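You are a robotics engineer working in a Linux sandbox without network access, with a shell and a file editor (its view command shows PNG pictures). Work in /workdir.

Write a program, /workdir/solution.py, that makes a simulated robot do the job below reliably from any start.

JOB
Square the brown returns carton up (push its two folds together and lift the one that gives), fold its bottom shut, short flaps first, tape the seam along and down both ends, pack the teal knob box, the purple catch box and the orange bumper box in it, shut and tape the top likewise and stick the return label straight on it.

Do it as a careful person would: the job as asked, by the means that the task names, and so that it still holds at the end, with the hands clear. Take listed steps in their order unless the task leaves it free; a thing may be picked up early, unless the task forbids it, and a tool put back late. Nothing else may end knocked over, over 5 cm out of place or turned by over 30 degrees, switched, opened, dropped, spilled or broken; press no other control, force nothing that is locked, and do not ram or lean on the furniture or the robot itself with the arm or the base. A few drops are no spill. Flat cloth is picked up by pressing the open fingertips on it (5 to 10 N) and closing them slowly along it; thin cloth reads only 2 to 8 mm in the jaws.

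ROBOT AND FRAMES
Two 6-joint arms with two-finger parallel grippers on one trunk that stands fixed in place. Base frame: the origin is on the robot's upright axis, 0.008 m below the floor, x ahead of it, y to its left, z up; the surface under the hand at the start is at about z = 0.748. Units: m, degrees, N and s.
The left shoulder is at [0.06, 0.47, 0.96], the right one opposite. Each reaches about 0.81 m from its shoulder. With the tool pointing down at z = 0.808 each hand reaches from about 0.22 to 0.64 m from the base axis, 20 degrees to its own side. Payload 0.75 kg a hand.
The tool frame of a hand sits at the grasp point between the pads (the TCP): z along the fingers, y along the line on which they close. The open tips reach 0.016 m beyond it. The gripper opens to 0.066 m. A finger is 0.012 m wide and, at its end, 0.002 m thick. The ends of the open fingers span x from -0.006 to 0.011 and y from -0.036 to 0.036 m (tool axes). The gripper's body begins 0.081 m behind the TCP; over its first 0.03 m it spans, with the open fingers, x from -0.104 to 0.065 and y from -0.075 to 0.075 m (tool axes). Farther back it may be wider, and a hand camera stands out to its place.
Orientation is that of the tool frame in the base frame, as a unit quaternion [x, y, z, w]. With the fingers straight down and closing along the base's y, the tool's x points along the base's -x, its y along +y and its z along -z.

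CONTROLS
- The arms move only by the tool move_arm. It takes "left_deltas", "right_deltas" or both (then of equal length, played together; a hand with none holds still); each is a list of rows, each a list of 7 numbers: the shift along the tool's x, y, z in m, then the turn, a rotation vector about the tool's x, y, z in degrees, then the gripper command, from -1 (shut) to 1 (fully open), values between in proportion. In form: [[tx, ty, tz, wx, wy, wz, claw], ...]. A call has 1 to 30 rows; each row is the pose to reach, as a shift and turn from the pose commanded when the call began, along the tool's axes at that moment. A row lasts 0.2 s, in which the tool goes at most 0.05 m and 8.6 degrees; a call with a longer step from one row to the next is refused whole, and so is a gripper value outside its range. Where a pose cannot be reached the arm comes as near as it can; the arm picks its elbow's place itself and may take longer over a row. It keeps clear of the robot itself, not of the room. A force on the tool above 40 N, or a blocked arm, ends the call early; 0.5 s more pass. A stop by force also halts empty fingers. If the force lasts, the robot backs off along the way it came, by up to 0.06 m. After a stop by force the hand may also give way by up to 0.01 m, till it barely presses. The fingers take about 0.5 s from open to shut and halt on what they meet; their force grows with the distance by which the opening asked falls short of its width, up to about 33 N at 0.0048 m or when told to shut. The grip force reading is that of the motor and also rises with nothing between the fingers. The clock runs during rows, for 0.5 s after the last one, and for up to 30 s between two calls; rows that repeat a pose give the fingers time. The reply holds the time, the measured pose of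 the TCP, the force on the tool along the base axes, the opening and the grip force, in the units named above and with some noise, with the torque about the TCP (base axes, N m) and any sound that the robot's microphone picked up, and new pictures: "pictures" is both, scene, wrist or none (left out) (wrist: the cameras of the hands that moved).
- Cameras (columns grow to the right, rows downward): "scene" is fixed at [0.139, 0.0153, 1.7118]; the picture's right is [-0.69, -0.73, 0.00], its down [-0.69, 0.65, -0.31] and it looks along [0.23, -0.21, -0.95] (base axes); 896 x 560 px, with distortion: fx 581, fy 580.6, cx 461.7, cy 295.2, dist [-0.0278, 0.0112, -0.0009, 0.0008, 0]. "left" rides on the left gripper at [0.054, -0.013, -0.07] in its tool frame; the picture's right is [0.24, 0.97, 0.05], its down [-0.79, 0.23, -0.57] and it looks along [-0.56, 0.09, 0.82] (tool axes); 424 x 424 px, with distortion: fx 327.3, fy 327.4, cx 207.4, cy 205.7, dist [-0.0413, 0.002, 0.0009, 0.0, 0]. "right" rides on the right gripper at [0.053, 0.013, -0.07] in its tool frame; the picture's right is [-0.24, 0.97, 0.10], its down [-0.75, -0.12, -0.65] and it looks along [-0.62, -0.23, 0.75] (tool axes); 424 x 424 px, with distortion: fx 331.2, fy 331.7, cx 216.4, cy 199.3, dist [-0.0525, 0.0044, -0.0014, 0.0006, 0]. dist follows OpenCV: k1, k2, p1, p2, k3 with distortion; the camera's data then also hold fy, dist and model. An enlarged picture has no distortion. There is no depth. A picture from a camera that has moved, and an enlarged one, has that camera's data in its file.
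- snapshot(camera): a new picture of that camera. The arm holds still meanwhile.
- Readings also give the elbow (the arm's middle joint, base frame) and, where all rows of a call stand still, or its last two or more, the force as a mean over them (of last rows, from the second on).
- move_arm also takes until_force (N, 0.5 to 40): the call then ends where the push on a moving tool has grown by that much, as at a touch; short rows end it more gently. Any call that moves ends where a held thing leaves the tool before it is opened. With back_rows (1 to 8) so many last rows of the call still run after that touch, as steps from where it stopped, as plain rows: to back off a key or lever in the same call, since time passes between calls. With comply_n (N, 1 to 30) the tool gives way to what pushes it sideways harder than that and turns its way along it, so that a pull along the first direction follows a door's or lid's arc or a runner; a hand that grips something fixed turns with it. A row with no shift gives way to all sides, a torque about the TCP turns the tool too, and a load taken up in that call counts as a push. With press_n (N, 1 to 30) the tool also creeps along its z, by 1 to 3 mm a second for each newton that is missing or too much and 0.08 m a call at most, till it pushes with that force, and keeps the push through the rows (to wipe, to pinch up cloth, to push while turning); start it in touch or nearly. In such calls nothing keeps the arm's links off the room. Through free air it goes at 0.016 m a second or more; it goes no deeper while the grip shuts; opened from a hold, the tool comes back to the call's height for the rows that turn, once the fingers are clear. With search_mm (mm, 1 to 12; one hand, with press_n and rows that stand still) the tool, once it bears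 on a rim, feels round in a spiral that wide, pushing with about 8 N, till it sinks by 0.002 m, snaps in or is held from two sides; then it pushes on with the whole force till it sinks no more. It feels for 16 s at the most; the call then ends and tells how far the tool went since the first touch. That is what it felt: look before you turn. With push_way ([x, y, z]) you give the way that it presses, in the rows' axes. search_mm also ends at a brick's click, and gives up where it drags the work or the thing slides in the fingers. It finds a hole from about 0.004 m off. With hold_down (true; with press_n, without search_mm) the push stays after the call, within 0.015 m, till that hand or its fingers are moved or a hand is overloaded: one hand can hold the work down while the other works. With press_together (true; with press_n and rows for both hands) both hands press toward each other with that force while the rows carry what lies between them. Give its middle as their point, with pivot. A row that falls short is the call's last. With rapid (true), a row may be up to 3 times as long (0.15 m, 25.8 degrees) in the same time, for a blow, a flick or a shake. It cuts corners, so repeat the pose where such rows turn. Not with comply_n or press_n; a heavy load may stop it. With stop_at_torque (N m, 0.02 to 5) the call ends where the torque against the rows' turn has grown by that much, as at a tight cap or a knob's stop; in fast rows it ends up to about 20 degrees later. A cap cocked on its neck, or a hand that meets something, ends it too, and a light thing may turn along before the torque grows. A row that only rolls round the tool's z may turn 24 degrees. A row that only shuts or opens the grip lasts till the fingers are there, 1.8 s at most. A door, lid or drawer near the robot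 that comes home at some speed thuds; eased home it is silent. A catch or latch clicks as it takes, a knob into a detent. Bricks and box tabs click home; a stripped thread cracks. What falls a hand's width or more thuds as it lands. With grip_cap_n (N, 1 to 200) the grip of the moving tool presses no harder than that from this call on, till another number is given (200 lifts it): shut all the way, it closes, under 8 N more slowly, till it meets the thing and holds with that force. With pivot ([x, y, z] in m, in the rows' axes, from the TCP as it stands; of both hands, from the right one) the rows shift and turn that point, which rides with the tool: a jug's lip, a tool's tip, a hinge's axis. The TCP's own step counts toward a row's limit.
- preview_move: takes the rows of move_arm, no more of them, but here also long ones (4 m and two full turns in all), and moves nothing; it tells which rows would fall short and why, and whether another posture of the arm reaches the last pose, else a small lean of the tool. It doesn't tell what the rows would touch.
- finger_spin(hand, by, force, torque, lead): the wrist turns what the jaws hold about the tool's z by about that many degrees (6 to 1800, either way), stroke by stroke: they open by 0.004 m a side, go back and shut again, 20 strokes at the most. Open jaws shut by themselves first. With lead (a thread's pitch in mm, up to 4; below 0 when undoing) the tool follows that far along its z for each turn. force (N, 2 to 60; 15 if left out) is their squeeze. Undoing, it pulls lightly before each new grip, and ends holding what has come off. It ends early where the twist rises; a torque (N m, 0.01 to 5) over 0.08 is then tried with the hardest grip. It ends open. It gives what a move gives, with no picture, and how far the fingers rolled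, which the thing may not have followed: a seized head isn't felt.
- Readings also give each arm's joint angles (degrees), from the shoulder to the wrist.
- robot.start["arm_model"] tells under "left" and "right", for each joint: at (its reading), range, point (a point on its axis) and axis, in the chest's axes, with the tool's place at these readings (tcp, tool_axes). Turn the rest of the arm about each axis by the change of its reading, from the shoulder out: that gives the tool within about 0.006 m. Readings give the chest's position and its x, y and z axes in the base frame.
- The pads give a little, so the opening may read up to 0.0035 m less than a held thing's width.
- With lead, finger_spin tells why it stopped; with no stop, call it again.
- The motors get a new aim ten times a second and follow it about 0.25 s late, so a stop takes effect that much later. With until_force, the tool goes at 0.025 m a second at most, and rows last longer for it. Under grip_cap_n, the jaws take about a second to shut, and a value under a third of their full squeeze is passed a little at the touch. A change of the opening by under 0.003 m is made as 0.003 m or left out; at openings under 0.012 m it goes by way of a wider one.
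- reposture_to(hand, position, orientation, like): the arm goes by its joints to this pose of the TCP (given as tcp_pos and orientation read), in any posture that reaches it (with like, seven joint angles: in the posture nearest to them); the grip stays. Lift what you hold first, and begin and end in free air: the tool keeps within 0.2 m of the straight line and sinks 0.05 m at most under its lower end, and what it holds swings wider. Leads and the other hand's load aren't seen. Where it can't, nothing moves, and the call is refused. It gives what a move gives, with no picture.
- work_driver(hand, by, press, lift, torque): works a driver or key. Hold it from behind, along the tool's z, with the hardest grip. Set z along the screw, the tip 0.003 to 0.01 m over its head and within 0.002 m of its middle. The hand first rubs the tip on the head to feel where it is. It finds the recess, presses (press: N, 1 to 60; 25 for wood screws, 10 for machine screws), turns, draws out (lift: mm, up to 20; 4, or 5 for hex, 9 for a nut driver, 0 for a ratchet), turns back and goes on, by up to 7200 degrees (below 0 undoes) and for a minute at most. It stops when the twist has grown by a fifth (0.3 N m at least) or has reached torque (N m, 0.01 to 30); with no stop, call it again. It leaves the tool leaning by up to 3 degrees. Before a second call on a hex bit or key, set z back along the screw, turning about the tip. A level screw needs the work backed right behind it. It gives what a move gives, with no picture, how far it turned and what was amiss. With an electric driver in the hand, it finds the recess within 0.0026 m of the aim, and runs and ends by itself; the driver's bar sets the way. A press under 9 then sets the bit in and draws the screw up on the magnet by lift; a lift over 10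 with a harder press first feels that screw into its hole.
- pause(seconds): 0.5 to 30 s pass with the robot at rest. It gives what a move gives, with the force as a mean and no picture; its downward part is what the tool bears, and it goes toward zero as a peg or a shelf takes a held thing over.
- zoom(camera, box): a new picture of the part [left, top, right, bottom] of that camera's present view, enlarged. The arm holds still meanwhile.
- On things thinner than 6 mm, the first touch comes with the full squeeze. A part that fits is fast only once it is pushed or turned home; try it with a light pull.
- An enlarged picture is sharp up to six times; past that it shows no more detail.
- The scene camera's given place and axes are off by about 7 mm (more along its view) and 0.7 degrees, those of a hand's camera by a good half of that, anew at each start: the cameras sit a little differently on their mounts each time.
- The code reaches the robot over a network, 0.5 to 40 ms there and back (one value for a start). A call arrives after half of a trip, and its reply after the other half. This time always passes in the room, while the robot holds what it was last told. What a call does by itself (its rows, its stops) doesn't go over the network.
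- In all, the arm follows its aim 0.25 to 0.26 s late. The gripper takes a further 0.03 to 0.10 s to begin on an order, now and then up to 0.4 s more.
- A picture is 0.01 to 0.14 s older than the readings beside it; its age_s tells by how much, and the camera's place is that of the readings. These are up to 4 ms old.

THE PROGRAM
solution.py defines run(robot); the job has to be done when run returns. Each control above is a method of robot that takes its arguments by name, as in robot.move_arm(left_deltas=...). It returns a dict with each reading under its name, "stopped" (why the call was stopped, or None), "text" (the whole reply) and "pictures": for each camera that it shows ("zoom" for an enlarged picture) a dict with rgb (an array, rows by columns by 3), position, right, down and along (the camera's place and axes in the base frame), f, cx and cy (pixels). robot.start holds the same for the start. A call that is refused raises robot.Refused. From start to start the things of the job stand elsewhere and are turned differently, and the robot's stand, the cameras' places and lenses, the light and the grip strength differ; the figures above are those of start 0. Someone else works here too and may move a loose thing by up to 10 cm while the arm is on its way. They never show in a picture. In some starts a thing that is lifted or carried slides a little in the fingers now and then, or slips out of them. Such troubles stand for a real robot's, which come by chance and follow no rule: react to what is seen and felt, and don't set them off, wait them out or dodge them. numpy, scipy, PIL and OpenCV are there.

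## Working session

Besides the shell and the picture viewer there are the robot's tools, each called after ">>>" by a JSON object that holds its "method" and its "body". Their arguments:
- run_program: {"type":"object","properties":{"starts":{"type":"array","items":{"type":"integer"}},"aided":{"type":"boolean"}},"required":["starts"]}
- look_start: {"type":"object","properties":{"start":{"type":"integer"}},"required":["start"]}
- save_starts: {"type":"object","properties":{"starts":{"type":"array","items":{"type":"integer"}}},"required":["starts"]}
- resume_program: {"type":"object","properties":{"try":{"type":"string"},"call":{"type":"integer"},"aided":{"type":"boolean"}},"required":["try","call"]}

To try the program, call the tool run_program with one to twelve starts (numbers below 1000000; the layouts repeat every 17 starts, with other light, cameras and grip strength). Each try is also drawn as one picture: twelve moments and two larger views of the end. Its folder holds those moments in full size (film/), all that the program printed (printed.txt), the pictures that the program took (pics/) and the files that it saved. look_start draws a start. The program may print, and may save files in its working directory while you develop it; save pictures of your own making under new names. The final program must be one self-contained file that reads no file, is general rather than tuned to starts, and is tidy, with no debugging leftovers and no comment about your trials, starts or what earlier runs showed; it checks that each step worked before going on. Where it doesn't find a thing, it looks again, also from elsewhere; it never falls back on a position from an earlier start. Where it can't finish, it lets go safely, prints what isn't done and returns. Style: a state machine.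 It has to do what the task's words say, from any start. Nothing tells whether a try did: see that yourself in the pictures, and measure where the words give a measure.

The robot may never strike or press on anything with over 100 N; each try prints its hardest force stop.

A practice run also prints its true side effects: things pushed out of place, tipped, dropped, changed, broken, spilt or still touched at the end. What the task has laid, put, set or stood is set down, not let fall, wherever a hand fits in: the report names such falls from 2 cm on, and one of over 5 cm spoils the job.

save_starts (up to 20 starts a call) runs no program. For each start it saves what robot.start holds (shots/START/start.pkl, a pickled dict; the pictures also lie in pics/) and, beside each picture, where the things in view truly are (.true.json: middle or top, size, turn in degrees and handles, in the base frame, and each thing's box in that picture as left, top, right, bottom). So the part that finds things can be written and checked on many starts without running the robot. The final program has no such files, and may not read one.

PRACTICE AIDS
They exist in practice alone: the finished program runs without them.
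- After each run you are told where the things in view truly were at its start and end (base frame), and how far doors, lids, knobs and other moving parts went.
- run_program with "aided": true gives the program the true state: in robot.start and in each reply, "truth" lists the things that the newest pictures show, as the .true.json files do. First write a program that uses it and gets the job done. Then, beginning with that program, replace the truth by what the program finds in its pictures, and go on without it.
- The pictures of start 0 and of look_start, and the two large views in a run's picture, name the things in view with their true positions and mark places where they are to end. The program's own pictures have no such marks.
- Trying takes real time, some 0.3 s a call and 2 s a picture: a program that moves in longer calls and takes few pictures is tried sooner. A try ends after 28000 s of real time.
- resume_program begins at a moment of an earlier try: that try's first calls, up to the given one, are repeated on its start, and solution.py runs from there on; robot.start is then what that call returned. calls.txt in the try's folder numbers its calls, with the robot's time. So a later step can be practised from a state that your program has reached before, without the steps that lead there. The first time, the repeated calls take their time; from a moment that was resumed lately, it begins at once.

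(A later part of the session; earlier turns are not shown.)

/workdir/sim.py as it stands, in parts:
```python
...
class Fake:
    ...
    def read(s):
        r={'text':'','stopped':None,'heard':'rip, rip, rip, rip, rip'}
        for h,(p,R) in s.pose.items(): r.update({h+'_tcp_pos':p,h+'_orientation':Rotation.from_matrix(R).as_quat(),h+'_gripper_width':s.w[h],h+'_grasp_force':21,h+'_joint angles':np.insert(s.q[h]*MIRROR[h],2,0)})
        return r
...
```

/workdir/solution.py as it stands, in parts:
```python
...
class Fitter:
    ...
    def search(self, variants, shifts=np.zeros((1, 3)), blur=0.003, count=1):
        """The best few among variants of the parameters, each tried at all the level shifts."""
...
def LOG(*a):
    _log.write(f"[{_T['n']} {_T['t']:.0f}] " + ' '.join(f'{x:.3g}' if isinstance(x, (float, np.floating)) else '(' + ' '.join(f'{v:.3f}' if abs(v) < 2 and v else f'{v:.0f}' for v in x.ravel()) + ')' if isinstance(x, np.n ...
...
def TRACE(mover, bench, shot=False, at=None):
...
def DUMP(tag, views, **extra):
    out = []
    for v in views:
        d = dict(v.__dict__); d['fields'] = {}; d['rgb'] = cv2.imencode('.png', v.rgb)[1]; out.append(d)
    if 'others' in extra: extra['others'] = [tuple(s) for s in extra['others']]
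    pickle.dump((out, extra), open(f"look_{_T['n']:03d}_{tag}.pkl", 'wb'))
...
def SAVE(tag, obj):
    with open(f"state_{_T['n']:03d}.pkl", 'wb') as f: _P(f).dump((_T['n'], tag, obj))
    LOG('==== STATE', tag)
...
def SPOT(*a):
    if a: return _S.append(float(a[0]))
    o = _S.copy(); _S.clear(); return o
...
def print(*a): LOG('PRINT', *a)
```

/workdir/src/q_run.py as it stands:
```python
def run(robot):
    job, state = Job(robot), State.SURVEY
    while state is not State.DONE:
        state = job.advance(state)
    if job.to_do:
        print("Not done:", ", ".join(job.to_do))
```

```bash
cd /workdir && W=170 ./F 415 557 612 | cut -c1-150; cat src/p9b_label.py
```

```text
557 == FOLD_SHORT
561 carton (.420 -.172 -41 .737 92 .328 3 -1.072 3) .371 | BB=90 BT=2 FB=90 FT=3 LB=90 LW=88 RB=90 [.474 -.113 .789] y-41
562   hover (.001 -.003 -.000) -1
564 T [-1,1,-1] [0,-2,-1] | BB=90 BT=2 FB=90 FT=3 LB=90 RB=90 [.474 -.113 .789] y-41
566 T [-1,1,-1] [15,-19,10] | BB=90 BT=2 FB=90 FT=3 LW=88 RB=90 RT=2 [.462 -.107 .789] y-42
567 FAIL fold_flap<fold_short ('a short flap is caught')
568 T | BB=90 BT=2 FB=90 FT=3 RB=90 [.462 -.107 .789] y-41
568 == RECOVER
578 carton (.410 -.165 -42 .737 92 .211 5 -3 1.078) .335 | BB=90 BT=2 FT=3 LW=88 RB=90 [.462 -.107 .789] y-41
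578 == SET_IN_PLACE
578 == SPREAD_LONG
582 carton (.409 -.165 -41 .737 92 -1.242 4 -.919 1.162) .295 | BB=90 BT=2 FB=90 FT=3 LB=90 LW=88 [.462 -.107 .789] y-41
584 T [-7,-3,2] [-3,-2,-2] | BB=90 BT=-24 FB=90 FT=-15 LB=90 LW=88 [.462 -.108 .789] y-42
589 carton (.408 -.165 -41 .737 92 -1.056 -3 -.838 -10) .376 | BB=90 BT=-10 FT=-3 LB=90 LW=88 RB=90 [.462 -.108 .789] y-42
589 == SET_IN_PLACE
589 == FOLD_SHORT
593 carton (.408 -.165 -41 .737 92 .034 -1.306 -1.281 -9) .366 | BB=90 BT=-10 FB=90 FT=-3 LW=88 RB=90 [.462 -.108 .789] y-42
594   hover (.001 -.000 -.002) -1
596 T [1,-2,-1] [0,-2,-2] | BB=90 BT=-10 FB=90 FT=-3 LB=90 RB=90 [.462 -.108 .789] y-42
598 T [1,-2,-1] [-2,-1,-2] | BB=90 BT=-10 FB=90 FT=-3 LW=88 RB=90 RT=33 [.462 -.108 .789] y-42
600 T [1,-2,-1] [-3,1,-4] | BB=90 BT=-10 FB=90 FT=-3 LB=90 RB=90 RT=99 [.462 -.108 .789] y-42
602 T [1,-2,-1] [-1,-1,0] | BB=90 BT=-10 FB=90 FT=-3 LW=88 RB=90 RT=51 [.462 -.108 .789] y-42
606 carton (.409 -.166 -42 .737 92 52 -3 -2 -10) .35 | BB=90 BT=-10 FT=-3 LW=88 RB=90 RT=51 [.462 -.108 .789] y-42
606 == SET_IN_PLACE
606 == CREASE_SHORT
610 carton (.408 -.166 -41 .737 93 51 -3 -1.348 -9) .339 | BB=90 BT=-10 FB=90 FT=-3 LW=88 RB=90 RT=51 [.462 -.108 .789] y-42

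# ---------------------------------------------------------------- the label

LABEL_GRIP = vec(-0.046, 0.026, 0)  # from its middle: the corner that overhangs the feeder
LABEL_ASIDE = 0.025  # from the seam to its middle, once it is stuck on
LABEL_APPROACH = -50  # the fingers' azimuth from its length
LABEL_IN_HAND = aim(LABEL_APPROACH, 0, 90).T
LABEL_SLOPE = 16  # at which it hangs from level fingers
LABEL_HOVER = 0.085


def label_outline(params):
    """The label: x, y, yaw and z of the corner that is gripped, its slope along the fingers and its far end's droop."""
    strips = LABEL_HALF[0] / 3 * turn(1, params[5] * (1 - np.linspace(1, 0, 6) ** 3))[..., 0]
    spine, side = np.cumsum([-LABEL_HALF[0] * X - LABEL_GRIP, *strips], axis=0), LABEL_HALF[1] * Y
    ends = [line_outline(end - side, end + side, 8) for end in spine[::6]]
    sides = [line_outline(start + by, end + by, 2) for start, end in zip(spine, spine[1:]) for by in (-side, side)]
    corner, axes = pose_of(params)
    return assemble(ends + sides, corner, axes @ to_matrix(params[4] * heading(LABEL_APPROACH + 90)))


LABEL_POINTS = label_outline(vec(0, 0, 0, 0, LABEL_SLOPE, 15)).points[::3] @ LABEL_IN_HAND.T
HELD_LABEL = Cargo(LABEL, 0, 0, np.c_[LABEL_POINTS, np.zeros(len(LABEL_POINTS))], upside=LABEL_IN_HAND[:, 2])


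def sighted_label(bench, hanging):
    """The label's parameters in the latest views, if they show it hanging over its place on the carton, or lying there."""
    carton = bench.things[CARTON]
    x, y, z = label_hold(carton, LABEL_HOVER * hanging + 0.002).place
    together, singly = Fitter(label_outline, bench.views), [Fitter(label_outline, [view]) for view in bench.views]
    leeway = vec(0.01, 0.01, 4, 0.004, 8, 6) * vec(1, 1, 1, *[hanging] * 3)
    fit = together.locate([vec(x, y, carton.yaw, z, slope * hanging, 5 * hanging) for slope in (10, LABEL_SLOPE, 22)],
                          leeway, 0.021, range(-24, 25, 3), 0.003, 2)
    clearest = max(fitter.support(fitter.refine(fit, leeway / 5, (0.002, 0.001, 0.001))) for fitter in singly)
    LOG("label", fit - (x, y, carton.yaw, z, 0, 0), together.support(fit), clearest)
    return fit if together.support(fit) > 0.3 or clearest > 0.56 else None


def label_hold(carton, up):
    """The left hand with the label over its place."""
    return Waypoint(carton.top(*(LABEL_GRIP + (0, LABEL_ASIDE, up))), carton.axes @ LABEL_IN_HAND.T, SHUT)


def label_path(bench, swing, pitch):
    """The left fingers slide over the label's free corner, lift it off the feeder and bring it over the carton."""
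    origin, axes = bench.things[LABEL].pose
    grip = Waypoint(origin + axes @ LABEL_GRIP + LABEL_HEIGHT * Z, axes @ aim(LABEL_APPROACH + swing, pitch, 90), -0.2)
    back, over = -0.03 * axes @ heading(LABEL_APPROACH + swing), label_hold(bench.things[CARTON], LABEL_HOVER)
    return [moved(grip, 1.5 * back + 0.08 * Z), moved(grip, back), grip,
            moved(grip, 0.125 * Z - 0.03 * axes[:, 0])._replace(claw=SHUT), over._replace(axes=turn(2, swing) @ over.axes)]


def take_label(bench):
    mover = bench.mover
    path = bench.approach(LABEL, lambda: {LEFT: easiest(
        (label_path(bench, swing, pitch) for pitch in (25, 32) for swing in (0, -10, 10)),
        lambda path: mover.ease(LEFT, path, (LABEL, "unknown")))[0]})[LEFT]
    mover.go(0.05, 2, left=path[:3])
    mover.grip(LEFT, SHUT, 3, grip_cap_n=200)
    mover.go(0.035, left=path[3:4])
    mover.arms[LEFT].cargo = HELD_LABEL
    TRACE(mover, bench, True, mover.arms[LEFT].pose[0])
    mover.go(0.08, left=path[4:])


def stick_label(bench):
    """The left hand lays the label on the carton, and lets go while the right fingertips hold its far end down."""
    mover = bench.mover
    mover.travel(left=[label_hold(bench.things[CARTON], LABEL_HOVER)])
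    for aside in (-30, 0, -55):
        bench.watch(bench.things[CARTON].top(), [RIGHT], aside)
        carton = bench.look(CARTON, [RIGHT])
        if (hanging := sighted_label(bench, True)) is not None:
            break
        mover.travel(left=[label_hold(carton, LABEL_HOVER)])
    else:
        mover.arms[LEFT].cargo = EMPTY
        raise Setback("the label is not in the fingers")
    held, turned = mover.arms[LEFT].waypoint, turn(2, carton.yaw - hanging[2])
    low = Waypoint(label_hold(carton, 0.022).place + turned @ (held.place - pose_of(hanging)[0]) * (1, 1, 0), turned @ held.axes, SHUT)
    press = Waypoint(carton.top(0.038, LABEL_ASIDE - 0.01, 0.004), aim(carton.yaw + 110, 50), -0.2, -8 * Z)
    mover.travel(right=[moved(press, 0.08 * Z - 0.08 * carton.across)])
    mover.go(0.04, 2, left=[moved(low, 0.06 * Z), low])
    TRACE(mover, bench, True, carton.top())
    mover.go(0.05, 2, right=[moved(press, 0.03 * Z), moved(press, 0.01 * Z)])
    mover.go(0.04, 5, right=mover.corrected(RIGHT, [press]))
    TRACE(mover, bench, True, carton.top())
    mover.grip(LEFT, -0.5)
    mover.arms[LEFT].cargo = EMPTY
    mover.shift(0.04, left=-0.04 * low.axes[:, 2])
    mover.shift(left=0.08 * Z + 0.08 * carton.across)
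    mover.shift(0.05, right=0.04 * Z)


def label_on_carton(bench):
    """Looks where the label lies on the carton."""
    for aside in (0, -20, 20):
        bench.watch(bench.things[CARTON].top(), aside=aside)
        bench.look(CARTON)
        if (params := sighted_label(bench, False)) is not None:
            return params
    raise Setback("the label is not on the carton")


def rub_label(bench):
    """Presses the label down from end to end; returns by how many degrees it is askew."""
    corner, axes = pose_of(label_on_carton(bench))
    path = []
    for along in np.linspace(5, -5, 6) / 6 * LABEL_HALF[0]:
        hand = axes @ aim(0, 90)
        press = Waypoint(corner + axes @ (along * X - LABEL_GRIP) - hand @ PAD_MIDDLE, hand, 0.4, -9 * Z)
        path += [moved(press, 0.012 * Z), moved(press, NOUGHT), press, press, press, moved(press, 0.012 * Z)]
    path = [moved(path[0], 0.04 * Z), *path, moved(path[-1], 0.04 * Z)]
    bench.mover.travel(right=path)
    bench.mover.go(0.05, right=path)
    return wrap(label_on_carton(bench)[2] - bench.things[CARTON].yaw)
```

```bash
cd /workdir && cat src/p3_cameras.py src/p4_fitting.py
```

```text
# ---------------------------------------------------------------- cameras

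PLAN_LOW, PLAN_HIGH = vec(0.12, -0.8), vec(0.85, 0.45)  # corners of the area that is searched


class View:
    """A picture with its camera's pose, and the balls of the arms that may hide things in it."""

    def __init__(self, picture, hand=None, read_joints=None, claws=None):
        self.rgb = np.ascontiguousarray(picture["rgb"], np.uint8)
        self.focal = vec(picture["f"], picture.get("fy", picture["f"]))
        self.middle = vec(picture["cx"], picture["cy"])
        self.distortion = vec(*picture.get("dist", [0] * 5))
        left, _, right = np.linalg.svd(np.column_stack([picture[k] for k in ("right", "down", "along")]))
        self.stated = self.place, self.axes = vec(*picture["position"]), left @ right
        self.hand, self.read_joints, self.claws = hand, read_joints, claws
        self.balls = np.zeros((0, 3)), np.zeros(0)
        self.fields = {}

    def corrected(self, mount, offset=None):
        """The camera's true pose, given the errors of its mount and of its arm's joints."""
        place, axes = self.stated
        if self.hand is None:
            return place + mount[:3], to_matrix(mount[3:]) @ axes
        q = self.read_joints[self.hand]
        tips, hand_axes = forward(self.hand, np.array([q, q + offset]))
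        return (tips[1] + hand_axes[1] @ ((place - tips[0]) @ hand_axes[0] + mount[:3]),
                hand_axes[1] @ to_matrix(mount[3:]) @ hand_axes[0].T @ axes)

    def project(self, points):
        local = (points - self.place) @ self.axes
        xy = np.clip(local[..., :2] / np.maximum(local[..., 2:], 1e-3), -1.3, 1.3)
        square = (xy ** 2).sum(-1, keepdims=True)
        k1, k2, p1, p2, _ = self.distortion
        skew = vec(p2, p1)
        bent = xy * (1 + k1 * square + k2 * square ** 2 + 2 * (xy @ skew)[..., None]) + square * skew
        return bent * self.focal + self.middle

    def sees(self, points, slabs=()):
        """Which points lie in the picture and behind neither the robot nor one of the slabs."""
        pixels = self.project(points)
        seen = ((pixels > 3) & (pixels < vec(*self.rgb.shape[1::-1]) - 4)).all(-1)
        seen &= ~behind_balls(self.place, points, self.balls[0], 1.15 * self.balls[1])
        return seen & ~behind_slabs(self.place, points, [SHOULDER_PLATE, *slabs])


def sample(image, pixels):
    """Values of an image at a two-dimensional array of pixel positions."""
    return cv2.remap(image, pixels.astype(np.float32), None, cv2.INTER_LINEAR,
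                     borderMode=cv2.BORDER_REPLICATE)


def behind_balls(eye, points, centres, radii):
    rays, centres = points - eye, centres - eye
    lengths = np.linalg.norm(rays, axis=-1, keepdims=True)
    along = rays / lengths @ centres.T
    nearest = np.clip(along, 0, lengths)
    squares = (centres ** 2).sum(1)
    return ((squares - 2 * along * nearest + nearest ** 2 < radii ** 2) & (squares > 1.5 * radii ** 2)).any(-1)


def behind_slabs(eye, points, slabs):
    rays = unit(eye - points)
    hidden = np.zeros(points.shape[:-1], bool)
    for slab in slabs:
        start, way = (points - slab.centre) @ slab.axes, rays @ slab.axes + 1e-12
        ends = (np.multiply.outer((-1, 1), np.ones_like(way)) * (slab.half - 1e-4) - start) / way
        hidden |= ends.max(0).min(-1) > np.maximum(ends.min(0).max(-1), 0)
    return hidden


def level_grid(low, high, height, step):
    """Points of a level rectangle: x grows down the rows and y along the columns."""
    x, y = np.meshgrid(np.arange(low[0], high[0], step), np.arange(low[1], high[1], step), indexing="ij")
    return np.dstack([x, y, np.full_like(x, height)])


def plan_view(views, height):
    """The table from far above, blended from the views; what lies at `height` comes out sharp."""
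    step, far = 0.006, 100.0
    grid = level_grid(PLAN_LOW, PLAN_HIGH, height, step)
    total, weights = 0, 1e-3
    for view in views:
        rays = view.place - grid
        detail = view.focal[0] * rays[..., 2] / (rays ** 2).sum(2)
        inside = cv2.blur(cv2.erode(view.sees(grid).astype(np.float32), np.ones((7, 7))), (7, 7))
        pixels, weight = (cv2.resize(coarse, None, fx=4, fy=4) for coarse in (view.project(grid), inside * detail))
        total, weights = total + sample(view.rgb, pixels) * weight[..., None], weights + weight[..., None]
    return View(dict(rgb=total / weights, f=4 * far / step, cx=1.5, cy=1.5, position=(*PLAN_LOW, height + far),
                     right=Y, down=X, along=-Z))


def track_features(views):
    """Features seen in three views or more: for each sighting its track, its view and its ray."""
    low, step, height = vec(0.15, -0.75, 0), 0.001, 0.76
    grid = level_grid(low, (0.95, 0.6), height, step)
    sift, matcher = cv2.SIFT_create(2500, contrastThreshold=0.008), cv2.BFMatcher()
    found = []
    for view in views:
        flat = sample(cv2.cvtColor(view.rgb, cv2.COLOR_RGB2GRAY), view.project(grid))
        mask = cv2.resize(view.sees(grid[4::8, 4::8]).astype(np.uint8), flat.shape[::-1])
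        keys, looks = sift.detectAndCompute(flat, cv2.erode(mask, np.ones((9, 9))))
        spots = np.array([(k.pt[1] * step, k.pt[0] * step, height) for k in keys]).reshape(-1, 3) + low
        local = (spots - view.place) @ view.axes
        found.append((spots, local / local[:, 2:], looks, vec(*(k.angle for k in keys))))
    first = np.cumsum([0] + [len(f[0]) for f in found])
    links = [np.zeros((0, 2), int)]
    for i, j in itertools.combinations(range(len(views)), 2):
        (spots_i, rays_i, looks_i, turns_i), (spots_j, rays_j, looks_j, turns_j) = found[i], found[j]
        if min(len(spots_i), len(spots_j)) < 12 or views[i].hand is views[j].hand is None:
            continue
        a, b = np.array([(m.queryIdx, m.trainIdx) for m, rival in matcher.knnMatch(looks_i, looks_j, k=2)
                         if m.distance < 0.75 * rival.distance], int).reshape(-1, 2).T
        near = (np.linalg.norm(spots_i[a] - spots_j[b], axis=1) < 0.18) & (abs(wrap(turns_i[a] - turns_j[b])) < 20)
        if near.sum() < 10:
            continue
        a, b = a[near], b[near]
        agree = cv2.findEssentialMat(rays_i[a, :2], rays_j[b, :2], np.eye(3), cv2.RANSAC, 0.999, 0.003)[1]
        if agree is not None and agree.sum() >= 9:
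            links.append(np.c_[first[i] + a, first[j] + b][agree[:, 0] > 0])
    links = np.vstack(links)
    track = connected_components(coo_matrix((np.ones(len(links)), links.T), (first[-1],) * 2))[1]
    source = np.repeat(np.arange(len(views)), np.diff(first))
    sightings = np.bincount(track)
    distinct = np.bincount(np.unique(np.c_[track, source], axis=0)[:, 0])
    keep = ((sightings >= 3) & (sightings == distinct))[track]
    return (np.unique(track[keep], return_inverse=True)[1], source[keep],
            unit(np.vstack([f[1] for f in found])[keep]))


class Eyes:
    """Takes pictures and knows the errors of the cameras' stated poses."""

    def __init__(self, mover):
        self.mover = mover
        self.mount = np.zeros(6)
        self.overview = self.view(mover.robot.start["pictures"]["scene"])

    def view(self, picture, hand=None):
        joints = {h: self.mover.read_joints(h) for h in HANDS}
        claws = {h: claw_for(self.mover.opening(h)) for h in HANDS}
        return self.correct(View(picture, hand, joints, claws))

    def correct(self, view):
        arms = self.mover.arms
        errors = (arms[view.hand].mount, arms[view.hand].offset) if view.hand else (self.mount,)
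        view.place, view.axes = view.corrected(*errors)
        balls = [arm_balls(h, view.read_joints[h] + arms[h].offset, view.claws[h], arms[h].cargo.balls) for h in HANDS]
        view.balls = tuple(map(np.concatenate, zip(*balls)))
        return view

    def wrist(self, hand):
        return self.view(self.mover.robot.snapshot(camera=hand)["pictures"][hand], hand)

    def scene(self, centre, radius):
        """The scene camera's enlarged view of a ball of space."""
        whole = self.overview
        size = vec(*whole.rgb.shape[1::-1]) - 1
        half = whole.focal * radius / np.linalg.norm(centre - whole.place)
        middle = np.clip(whole.project(centre), 20, size - 20)
        box = [int(v) for v in np.clip([middle - half, middle + half], 0, size).ravel()]
        return self.view(self.mover.robot.zoom(camera="scene", box=box)["pictures"]["zoom"])

    def calibrate(self, views):
        """Fits the joint and camera errors under which all views agree; returns the features' places."""
        track, source, rays = track_features(views)
        if len(track) < 150:
            raise Setback("the pictures share too few features")
        spread = np.r_[[0.006] * 3, [0.5] * 3, ([1, 1, 1, 2, 2, 3] + [0.004] * 3 + [0.3] * 3) * 2]
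        sharpness = vec(*(500 if view.hand else 1500 for view in views))[source]
        gather = coo_matrix((np.ones(len(track)), (track, np.arange(len(track))))).tocsr()

        def split(x):
            parts = (x * spread).reshape(5, 6)
            return {None: (parts[0],), LEFT: (parts[2], parts[1]), RIGHT: (parts[4], parts[3])}

        def intersect(x, weights):
            places, axes = map(np.array, zip(*(view.corrected(*split(x)[view.hand]) for view in views)))
            ways = np.einsum("nij,nj->ni", axes[source], rays)
            across = np.eye(3) - ways[:, :, None] * ways[:, None, :]
            pull = across * weights[:, None, None] ** 2
            points = np.linalg.solve((gather @ pull.reshape(-1, 9)).reshape(-1, 3, 3) + 1e-6 * np.eye(3),
                                     (gather @ np.einsum("nij,nj->ni", pull, places[source]))[..., None])[..., 0]
            seen = points[track] - places[source]
            depths = np.maximum((seen * ways).sum(1), 0.1)
            return points, depths, np.einsum("nij,nj->ni", across, seen) * (sharpness / depths)[:, None]

        x, trust, weights = np.zeros(len(spread)), np.ones(len(track)), np.full(len(track), 1000.0)
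        for tolerance in (60, 30, 15, 8, 4, 2, 1.5, 1, 1, 1):
            for _ in range(3):
                points, depths, misses = intersect(x, weights)
                trust = 1 / np.sqrt(1 + (misses ** 2).sum(1) / tolerance ** 2)
                weights = trust * sharpness / depths
            x = least_squares(lambda x: np.r_[(intersect(x, weights)[2] * trust[:, None]).ravel(), x],
                              x, max_nfev=3, x_scale=10.0).x
        fits = trust > 0.6
        for hand in (None, *HANDS):
            useful = sum(fits[source == i].sum() >= 12 for i, view in enumerate(views) if view.hand == hand)
            if useful < (4 if hand else 1):
                raise Setback(f"the {hand or 'scene'} camera could not be calibrated")
        self.mount, = split(x)[None]
        for hand, arm in self.mover.arms.items():
            arm.q = arm.q + split(x)[hand][1] - arm.offset
            arm.mount, arm.offset = split(x)[hand]
        for view in (self.overview, *views):
            self.correct(view)
        LOG("calib", np.bincount(source, fits).astype(int), np.median(np.linalg.norm(misses, axis=1)), self.mount, [a.offset for a in self.mover.arms.values()])
        return points[np.bincount(track, fits) >= 3]


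# ---------------------------------------------------------------- fitting outlines to pictures

# Points along a thing's edges, the edges' directions there, and the slabs that may hide them.
Outline = namedtuple("Outline", "points tangents slabs")


@functools.cache
def cube_edges(counts):
    rows = [(np.roll(((2 * i + 1) / count - 1, a, b), axis), np.roll(X, axis))
            for axis, count in enumerate(counts) for i in range(count) for a in (-1, 1) for b in (-1, 1)]
    return tuple(map(np.array, zip(*rows)))


def slab_outline(slab, counts):
    """A slab's edges, with `counts` points on each one that runs along its three axes."""
    points, tangents = cube_edges(counts)
    return Outline(slab.centre + points * slab.half @ slab.axes.T, tangents @ slab.axes.T, [slab])


def line_outline(start, end, count):
    points = start + np.outer((np.arange(count) + 0.5) / count, end - start)
    return Outline(points, np.tile(unit(end - start), (count, 1)), [])


def sheet_outline(slab, counts):
    """The four edges of a thin slab's upper face."""
    corners = [slab.centre + slab.axes @ (slab.half * (a, b, 1)) for a, b in ((1, 1), (-1, 1), (-1, -1), (1, -1))]
    return assemble([line_outline(corners[i - 1], corners[i], counts[1 - i % 2]) for i in range(4)] + [solid(slab)])


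def solid(slab):
    return Outline(np.zeros((0, 3)), np.zeros((0, 3)), [slab])


def ring_outline(centre, radius, count):
    spokes = turn(2, np.arange(count) * 360 / count)
    return Outline(centre + radius * spokes[..., 0], spokes[..., 1], [])


def placed(slab, origin, axes):
    return Slab(origin + axes @ slab.centre, axes @ slab.axes, slab.half)


def assemble(parts, origin=np.zeros(3), axes=np.eye(3)):
    """Joins outlines that are given in a thing's own frame and sets them in the base frame."""
    points, tangents, slabs = zip(*parts)
    return Outline(origin + np.vstack(points) @ axes.T, np.vstack(tangents) @ axes.T,
                   [placed(slab, origin, axes) for slab in itertools.chain(*slabs)])


def edge_field(view, blur):
    """For each pixel, how clearly an edge runs through it, as a vector at twice its angle."""
    blur = round(blur)
    if blur and blur not in view.fields:
        view.fields[blur] = cv2.GaussianBlur(edge_field(view, 0), None, blur)
    elif blur not in view.fields:
        tone = cv2.GaussianBlur(np.log(view.rgb.astype(np.float32) + 25), None, 0.8)
        tone = tone @ np.float32([(0.33, 1.1, -0.8), (0.34, 0, 1.6), (0.33, -1.1, -0.8)])
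        tone[..., 1:] = cv2.GaussianBlur(tone[..., 1:], None, 0.8)
        dx, dy = (cv2.Sobel(tone, -1, *order, scale=1 / 8) for order in ((1, 0), (0, 1)))
        xx, yy, xy = (cv2.GaussianBlur(v.sum(2), None, 0.5) for v in (dx * dx, dy * dy, dx * dy))
        around = cv2.dilate(xx + yy, np.ones((5, 5))) + 4 * np.quantile(xx + yy, 0.4) + 2e-4
        view.fields[0] = np.dstack([yy - xx, -2 * xy]) / around[..., None].astype(np.float32)
    return view.fields[blur]


def trace(view, outline, others):
    """The part of an outline that a view shows: which points, their pixels and their directions there."""
    end_on = abs((unit(outline.points - view.place) * outline.tangents).sum(1)) > 0.95
    seen = view.sees(outline.points, [*outline.slabs, *others]) & ~end_on
    pixels = view.project(outline.points[seen])
    return seen, pixels, unit(view.project(outline.points[seen] + 0.001 * outline.tangents[seen]) - pixels + 1e-9)


def agreement(field, pixels, ways):
    """How well the edges at pixels (tries by points) run along the points' directions."""
    values = cv2.remap(field, pixels.astype(np.float32), None, cv2.INTER_LINEAR)
    return values[..., 0] * (ways[:, 0] ** 2 - ways[:, 1] ** 2) + values[..., 1] * 2 * ways[:, 0] * ways[:, 1]


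def pixels_per_metre(view, outline):
    return view.focal[0] / np.linalg.norm(outline.points.mean(0) - view.place)


class Fitter:
    """Fits a model, which turns parameters (x, y, yaw and more) into an outline, to some views."""

    def __init__(self, model, views, others=()):
        self.model, self.views, self.others = model, views, others

    def traces(self, outline):
        traces = [(view, *trace(view, outline, self.others)) for view in self.views]
        return [t for t in traces if t[1].sum() > 3]

    def support(self, params):
        """The mean agreement of the visible edge points, lowered where few are visible."""
        outline = self.model(params)
        scores = [agreement(edge_field(view, 0), pixels[None], ways)[0]
                  for view, _, pixels, ways in self.traces(outline)]
        return sum(map(np.sum, scores)) / (sum(map(len, scores)) + 0.05 * len(outline.points))

    def doubt(self, params):
        """How much more support another fit may get by chance."""
        return 0.6 / math.sqrt(1 + sum(seen.sum() for _, seen, _, _ in self.traces(self.model(params))))

    def search(self, variants, shifts=np.zeros((1, 3)), blur=0.003, count=1):
        """The best few among variants of the parameters, each tried at all the level shifts."""
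        scores = np.zeros((len(variants), len(shifts)))
        for score, params in zip(scores, variants):
            outline = self.model(params)
            for view, seen, _, ways in self.traces(outline):
                scale = pixels_per_metre(view, outline)
                thin = slice(None, None, 1 + len(ways) * len(shifts) // 100000)
                pixels = view.project(outline.points[seen][thin] + shifts[:, None])
                score += agreement(edge_field(view, blur * scale), pixels, ways[thin]).mean(1) * len(ways) * scale ** 0.5
        best = []
        for flat in np.argsort(-scores, axis=None)[:3000]:
            variant, shift = divmod(flat, len(shifts))
            params = np.r_[variants[variant][:2] + shifts[shift, :2], variants[variant][2:]]
            if all(np.linalg.norm((params - other)[:3] / (0.015, 0.015, 10)) > 1 for other in best):
                best.append(params)
                if len(best) == count:
                    break
        return best

    def refine(self, params, leeway, reaches=(0.004, 0.003, 0.002, 0.0015, 0.001, 0.001)):
        """Draws the outline onto the nearest edges; `leeway` is how far each parameter may be off."""
        free = np.diag(leeway)[leeway > 0]
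        change = np.zeros(len(free))
        for reach in reaches:
            outline = self.model(params + change @ free)
            nudged = np.array([self.model(params + change @ free + 0.01 * step).points for step in free])
            stiffness, pull = np.eye(len(free)), -change
            for view, seen, pixels, ways in self.traces(outline):
                normals = ways[:, ::-1] * (-1, 1)
                width = max(reach * pixels_per_metre(view, outline), 1.2)
                offsets = np.linspace(-2.5, 2.5, 31)[:, None]
                profile = agreement(edge_field(view, 0), pixels + width * offsets[..., None] * normals, ways)
                weights = np.maximum(profile, 0) ** 3 * np.exp(-offsets ** 2 / 2)
                total = weights.sum(0) + 1e-6
                clarity = weights.max(0) / (weights.max(0) + 0.05) / 3
                rates = ((view.project(nudged[:, seen]) - pixels) * normals).sum(2) / (0.01 * width)
                stiffness += rates * clarity @ rates.T
                pull = pull + rates * clarity @ (1.4 * (weights * offsets).sum(0) / total)
            change += np.linalg.solve(stiffness, pull)
        return params + change @ free

    def locate(self, guesses, leeway, radius, turns=(0,), step=0.004, count=1):
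        """The best fit within a radius of some guesses, tried at the given changes of yaw."""
        span = math.ceil(radius / step) * step
        shifts = level_grid((-span, -span), (span + 1e-6,) * 2, 0, step).reshape(-1, 3)
        variants = [guess + by * np.eye(len(guess))[2] for guess in guesses for by in turns]
        return max((self.refine(start, leeway) for start in self.search(variants, shifts, 0.4 * step, count)),
                   key=self.support)
```

```bash
cd /workdir && cat src/p5_things.py
```

```text
# ---------------------------------------------------------------- the things of the job
# A thing's parameters begin with x, y, yaw and the height of what it rests on.

BOARD = 0.0035
HALF_LENGTH, HALF_WIDTH, HALF_HEIGHT = 0.11, 0.075, 0.0507  # of the carton, between its creases
FLAP = 0.075
FOLD_HEIGHT = 0.0087  # of the flat carton's upper crease

LABEL_HALF, LABEL_HEIGHT = vec(0.057, 0.038, 0.0002), 0.075
FEEDER = Slab(vec(0.0295, 0, 0.0372), np.eye(3), vec(0.0545, 0.06, 0.0372))  # from under the label's middle
LEAFLET = Slab(turn(1, -62) @ vec(0.1485, 0, -0.001), turn(1, -62), vec(0.1485, 0.21, 0.001))  # from its foot

# The tape gun's frame: x runs to its nose and z along its roller.
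GUN_HALF_THICKNESS = 0.029
GUN_HANDLE = Slab(vec(-0.093, -0.017, 0), np.eye(3), vec(0.06, 0.011, 0.015))
GUN_ROLL, GUN_ROLLER = vec(0.036, 0.009, 0), vec(0.141, -0.051, 0)
ROLL_RADIUS, ROLLER_RADIUS = 0.054, 0.012


def pose_of(params):
    return params[[0, 1, 3]], turn(2, params[2])


def flat_shape():
    """The flat carton, from the middle of its lower long wall."""
    left, slit, right = -HALF_LENGTH, 2 * HALF_WIDTH - HALF_LENGTH, 2 * HALF_WIDTH + HALF_LENGTH
    low, high, edge = 2 * BOARD, FOLD_HEIGHT + BOARD, HALF_HEIGHT + FLAP
    lines = [((left, -HALF_HEIGHT, low), (left, HALF_HEIGHT, low), 10), ((right, -edge, high), (right, edge, high), 22)]
    for side in (-1, 1):
        lines += [((slit, side * edge, high), (right, side * edge, high), 18),
                  ((left, side * edge, BOARD), (slit, side * edge, BOARD), 10),
                  ((left, side * HALF_HEIGHT, BOARD), (left, side * edge, BOARD), 6),
                  ((slit, side * HALF_HEIGHT, high), (slit, side * edge, high), 10),
                  ((slit - BOARD, side * HALF_HEIGHT, high), (slit - BOARD, side * edge, high), 10)]
    body = Slab(vec(HALF_WIDTH, 0, 0), np.eye(3), vec(HALF_WIDTH + HALF_LENGTH, edge, BOARD))
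    return assemble([line_outline(vec(*a), vec(*b), n) for a, b, n in lines] + [solid(body)])


def feeder_shape():
    label = Slab(LABEL_HEIGHT * Z, np.eye(3), LABEL_HALF)
    return assemble([sheet_outline(label, (20, 14)), slab_outline(FEEDER, (8, 8, 5))])


def gun_shape():
    parts = [slab_outline(GUN_HANDLE, (16, 3, 4))]
    for side in (-Z, Z):
        parts += [ring_outline(GUN_ROLL + 0.024 * side, ROLL_RADIUS, 36),
                  ring_outline(GUN_ROLL + 0.0255 * side, 0.038, 28),
                  ring_outline(GUN_ROLLER + 0.026 * side, ROLLER_RADIUS, 16)]
    for centre, radius, half in ((GUN_ROLL, ROLL_RADIUS, 0.024), (GUN_ROLLER, ROLLER_RADIUS, 0.026)):
        parts += [solid(Slab(centre, turn(2, angle), vec(0.96 * radius, 0.255 * radius, half)))
                  for angle in range(0, 180, 30)]
    return assemble(parts)


GUN_SHAPE = gun_shape()


def rigid(shape):
    return lambda params: assemble([shape], *pose_of(params))


def scaled_box(size):
    """The model of a small box, whose fifth parameter scales its usual size."""
    return lambda params: assemble([slab_outline(Slab(size * params[4] / 2 * Z, np.eye(3), size * params[4] / 2),
                                                 (8, 5, 3))], *pose_of(params))


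def tint(rgb, hue):
    """From 0 to 1, how strongly pixels have a hue, given by its middle and width."""
    hsv = cv2.cvtColor(rgb.astype(np.float32), cv2.COLOR_RGB2HSV)
    return np.exp(-(wrap(hsv[..., 0] - hue[0]) / hue[1]) ** 4) * hsv[..., 1] ** 3 * (hsv[..., 2] > 40)


def colour_patches(rgb, hue, allowed):
    """Masks round the middles of the clearest box-sized patches of a hue."""
    colour = cv2.morphologyEx(tint(rgb, hue) * allowed, cv2.MORPH_CLOSE, np.ones((15, 15)))
    colour = cv2.GaussianBlur(colour, None, 8) - cv2.GaussianBlur(colour, None, 16)
    peaks = np.argsort(-colour * (colour == cv2.dilate(colour, np.ones((21, 21)))), axis=None)[:8]
    rows, columns = np.indices(colour.shape)
    return [np.hypot(rows - row, columns - column) < 7 for row, column in zip(*np.unravel_index(peaks, colour.shape))]


class Thing:
    """Something on the table: its model, where it was last seen and how it is found.

    `top` is the height of its plainest edges, `yaws` the ways it may be turned, `hue` its
    colour if it is told by that, `enough` how well the views must show it, `least_x` the least x
    at which it is looked for and `stray` how far from where it was last seen.
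    """

    def __init__(self, name, model, top, yaws, hue=None, enough=0.42, least_x=0.17, stray=0.25):
        self.name, self.model, self.top, self.yaws, self.hue = name, model, top, yaws, hue
        self.enough, self.least_x, self.stray = enough, least_x, stray
        self.params = None

    @property
    def pose(self):
        return pose_of(self.params)

    @property
    def outline(self):
        return self.model(self.params)

    @property
    def slabs(self):
        return self.outline.slabs

    def guesses(self, views, table, others):
        """Likely parameters, from sliding the outline over the whole table at each yaw."""
        plan = plan_view(views, table + self.top)
        field = cv2.resize(edge_field(plan, 1), None, fx=0.5, fy=0.5, interpolation=cv2.INTER_AREA)
        spots = level_grid(PLAN_LOW - 0.0015, (1, 1), table, 0.003)[:field.shape[0], :field.shape[1]]
        allowed, scale = spots[..., 0] > self.least_x, 1
        for slab in others:
            allowed &= distance_to(slab, spots) > 0.008
        if self.params is not None:
            allowed &= np.linalg.norm(spots - self.pose[0], axis=2) < self.stray
            scale = self.params[4]
        areas = colour_patches(plan.rgb[::2, ::2], self.hue, allowed) if self.hue else [allowed]
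        peaks = []
        for yaw in self.yaws:
            outline = self.model(vec(0, 0, yaw, 0, scale))
            level = (abs(outline.points[:, 2] - self.top) < 0.012) & (abs(outline.tangents[:, 2]) < 0.95)
            reach = math.ceil(abs(outline.points[level, :2]).max() / 0.003)
            down, across, _ = outline.tangents[level].T
            kernel = np.zeros((2 * reach + 1, 2 * reach + 1, 2), np.float32)
            rows, columns = (outline.points[level, :2] / 0.003 + reach).round().astype(int).T
            kernel[rows, columns] = np.c_[across ** 2 - down ** 2, 2 * across * down]
            scores = sum(cv2.filter2D(field[..., i], -1, kernel[..., i]) for i in (0, 1))
            for area in areas:
                best = np.unravel_index(np.where(area, scores, -np.inf).argmax(), scores.shape)
                peaks.append((scores[best], vec(*spots[best][:2], yaw, table, scale)))
        guesses = []
        for _, guess in sorted(peaks, key=lambda peak: -peak[0]):
            if all(np.linalg.norm((guess - other)[:3] / (0.015, 0.015, 8)) > 1 for other in guesses):
                guesses.append(guess)
        return guesses[:max(len(areas), 4)]

    def find(self, views, table, others):
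        """Updates the parameters from the views; tells how well they show the thing (0: not at all)."""
        fitter = Fitter(self.model, views, others)
        leeway = vec(0.01, 0.01, 4, 0, 0.05 if self.hue and self.params is None else 0)
        fit = None if self.params is None else fitter.refine(self.params, leeway)
        if fit is None or fitter.support(fit) < 1.4 * self.enough:
            other = max((fitter.locate([guess], leeway, 0.02) for guess in self.guesses(views, table, others)), key=fitter.support)
            if fit is None or fitter.support(other) > 1.15 * fitter.support(fit):
                fit = other
        LOG("find", self.name, fit, fitter.support(fit))
        if fitter.support(fit) < self.enough:
            return 0
        self.params = fit
        return fitter.support(fit)


FLAT = "flat carton"
GUN, LABEL, GUIDE = FIXTURES = ("tape gun", "return label", "leaflet")
TEAL, PURPLE, ORANGE = BOXES = ("teal knob box", "purple catch box", "orange bumper box")


def things_of_the_job():
    return {thing.name: thing for thing in (
        Thing(FLAT, rigid(flat_shape()), 0.008, np.arange(-135, -44, 1.2), enough=0.22, stray=0.14),
        Thing(GUN, rigid(assemble([GUN_SHAPE], GUN_HALF_THICKNESS * Z)), 0.052, range(-90, 91, 2), enough=0.26),
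        Thing(LABEL, rigid(feeder_shape()), LABEL_HEIGHT, range(-60, 61, 3), enough=0.35, stray=0.14),
        Thing(GUIDE, rigid(sheet_outline(LEAFLET, (12, 40))), 0.002, np.arange(-25, 26, 1.2), enough=0.24, least_x=0.45),
        Thing(TEAL, scaled_box(vec(0.09, 0.052, 0.036)), 0.036, range(0, 180, 5), (178, 24)),
        Thing(PURPLE, scaled_box(vec(0.1, 0.05, 0.034)), 0.034, range(0, 180, 5), (278, 36)),
        Thing(ORANGE, scaled_box(vec(0.08, 0.045, 0.03)), 0.03, range(0, 180, 5), (27, 18)))}


def table_height(points):
    """The height under which most features lie on the table, the flat carton or the label."""
    heights = np.arange(0.72, 0.765, 0.0005)
    counts = [np.exp(-((points[:, 2] - level - heights[:, None]) / 0.002) ** 2).sum(1)
              for level in (0, FOLD_HEIGHT + BOARD, LABEL_HEIGHT)]
    return heights[np.sqrt(counts).sum(0).argmax()]


def table_edge(views, table, slabs):
    """The x of the table's near edge ahead of the right arm: the farthest strong line across."""
    plan = plan_view(views, table)
    tone = cv2.GaussianBlur(np.log(plan.rgb.astype(np.float32) + 25), None, 1.5)
    shown = cv2.erode(plan.rgb.max(2), np.ones((15, 15)))
    contrasts = []
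    for slant in np.arange(-0.2, 0.2, 0.01):
        lines = level_grid((0.16, -0.5), (0.42, 0.3), table, 0.004)
        lines[..., 0] += slant * (lines[..., 1] + 0.15)
        bare = (sample(shown, plan.project(lines)) > 0) & np.all([distance_to(s, lines) > 0.02 for s in slabs], axis=0)
        step = sample(tone, plan.project(lines + 0.004 * X)) - sample(tone, plan.project(lines - 0.004 * X))
        contrasts.append((np.minimum(np.linalg.norm(step, axis=2), 0.6) * bare).sum(1) / (bare.sum(1) + 30))
    contrast = np.max(contrasts, axis=0)
    return 0.16 + 0.004 * np.flatnonzero(contrast >= 0.75 * contrast.max())[-1]
```

```bash
cd /workdir && cat > final.py <<'E'
"build the final solution.py from src/"
import glob,re,ast,collections
s=''.join(open(f).read().rstrip('\n')+'\n\n\n' for f in sorted(glob.glob('/workdir/src/p?_*.py'))+sorted(glob.glob('/workdir/src/p9?_*.py'))+['/workdir/src/q_run.py']).rstrip('\n')+'\n'
s=re.sub(r'^ *(LOG|DUMP|TRACE|SPOT)\(.*\n','',s,flags=re.M)
assert not re.search(r'\b(LOG|DUMP|TRACE|SPOT|SAVE|truth)\b',s)
tree=ast.parse(s); open('/workdir/solution.py','w').write(s); open('/workdir/cache/final_solution.py','w').write(s)
words=collections.Counter(re.findall(r'\w+',s))
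for n in ast.walk(tree):
    if isinstance(n,(ast.FunctionDef,ast.ClassDef)) and words[n.name]<2 and not words[n.name.upper()] and n.name!='run': print('unused def',n.name)
    if isinstance(n,ast.Name) and isinstance(n.ctx,ast.Store) and words[n.id]<2: print('unused name',n.id)
    if isinstance(n,ast.Attribute) and isinstance(n.ctx,ast.Store) and words[n.attr]<2: print('unused attr',n.attr)
    if isinstance(n,ast.alias) and words[(n.asname or n.name)]<2: print('unused import',n.name)
    if isinstance(n,ast.FunctionDef):
        loads={m.id for m in ast.walk(n) if isinstance(m,ast.Name) and isinstance(m.ctx,ast.Load)}
        for v in {m.id for m in ast.walk(n) if isinstance(m,ast.Name) and isinstance(m.ctx,ast.Store)}|{a.arg for a in n.args.args}:
            if v not in loads and v not in ('_','self'): print('unused local',n.name,v)
L=s.splitlines(); print(len(L),'lines; over 130:',[i+1 for i,l in enumerate(L) if len(l)>130])
E
python3 final.py; python3 -m pyflakes solution.py 2>&1 | head -3
```

```text
unused import dijkstra
unused local search score
2830 lines; over 130: [1115, 1267, 1551, 1629, 1724, 1795, 2352, 2539, 2704, 2715]
python3.13: No module named pyflakes
```

```bash
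cd /workdir && for n in 1115 1267 1551 1629 1724 1795 2352 2539 2704 2715; do sed -n ${n}p solution.py; done; awk 'length>120' solution.py | wc -l
```

```text
            other = max((fitter.locate([guess], leeway, 0.02) for guess in self.guesses(views, table, others)), key=fitter.support)
        for radius, turns, step in ((0.01, (-3, 0, 3), 0.003), (0.03, (-8, -4, 0, 4, 8), 0.005), (0.14, range(-36, 37, 4), 0.008)):
            path.append(Waypoint(place, aim(params[2] + swing, pitch, -90), SHUT, 0.35 * push * (1, 1, 0) - min(1.5 * force, 7) * Z))
        mover.go(0.05, right=[*(moved(paths[RIGHT][2], up * Z - 0.005 * inward) for up in (0, 0.02)), moved(press, 0.02 * Z), press])
    (hand, path), ease = easiest(((hand, pinch_path(carton, goal, *style, side)) for hand, *style in PINCH_STYLES for side in sides),
    return Waypoint(*fingers_on(centre - (depth + 0.002) * inward, inward, aim(azimuth, pitch)[:, 2], sense), SHUT, force * inward)
    angle = min(np.interp(mover.squeeze(RIGHT), (21, 27), (stroke.twist, FIRM_TWIST)) + 4 * misses, MOST_TWIST) * bool(stroke.twist)
    low = Waypoint(label_hold(carton, 0.022).place + turned @ (held.place - pose_of(hanging)[0]) * (1, 1, 0), turned @ held.axes, SHUT)
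            self.spot = turning_spot(bench, carton) if task == TURNING else work_spot(bench, BOTTOM_UP if task == BOTTOM else UPRIGHT)
            clear_boxes(bench, sliding_room(carton, stand) + turning_room(stand) * (task == TURNING), [name for name in BOXES if name in self.to_do])
57
```

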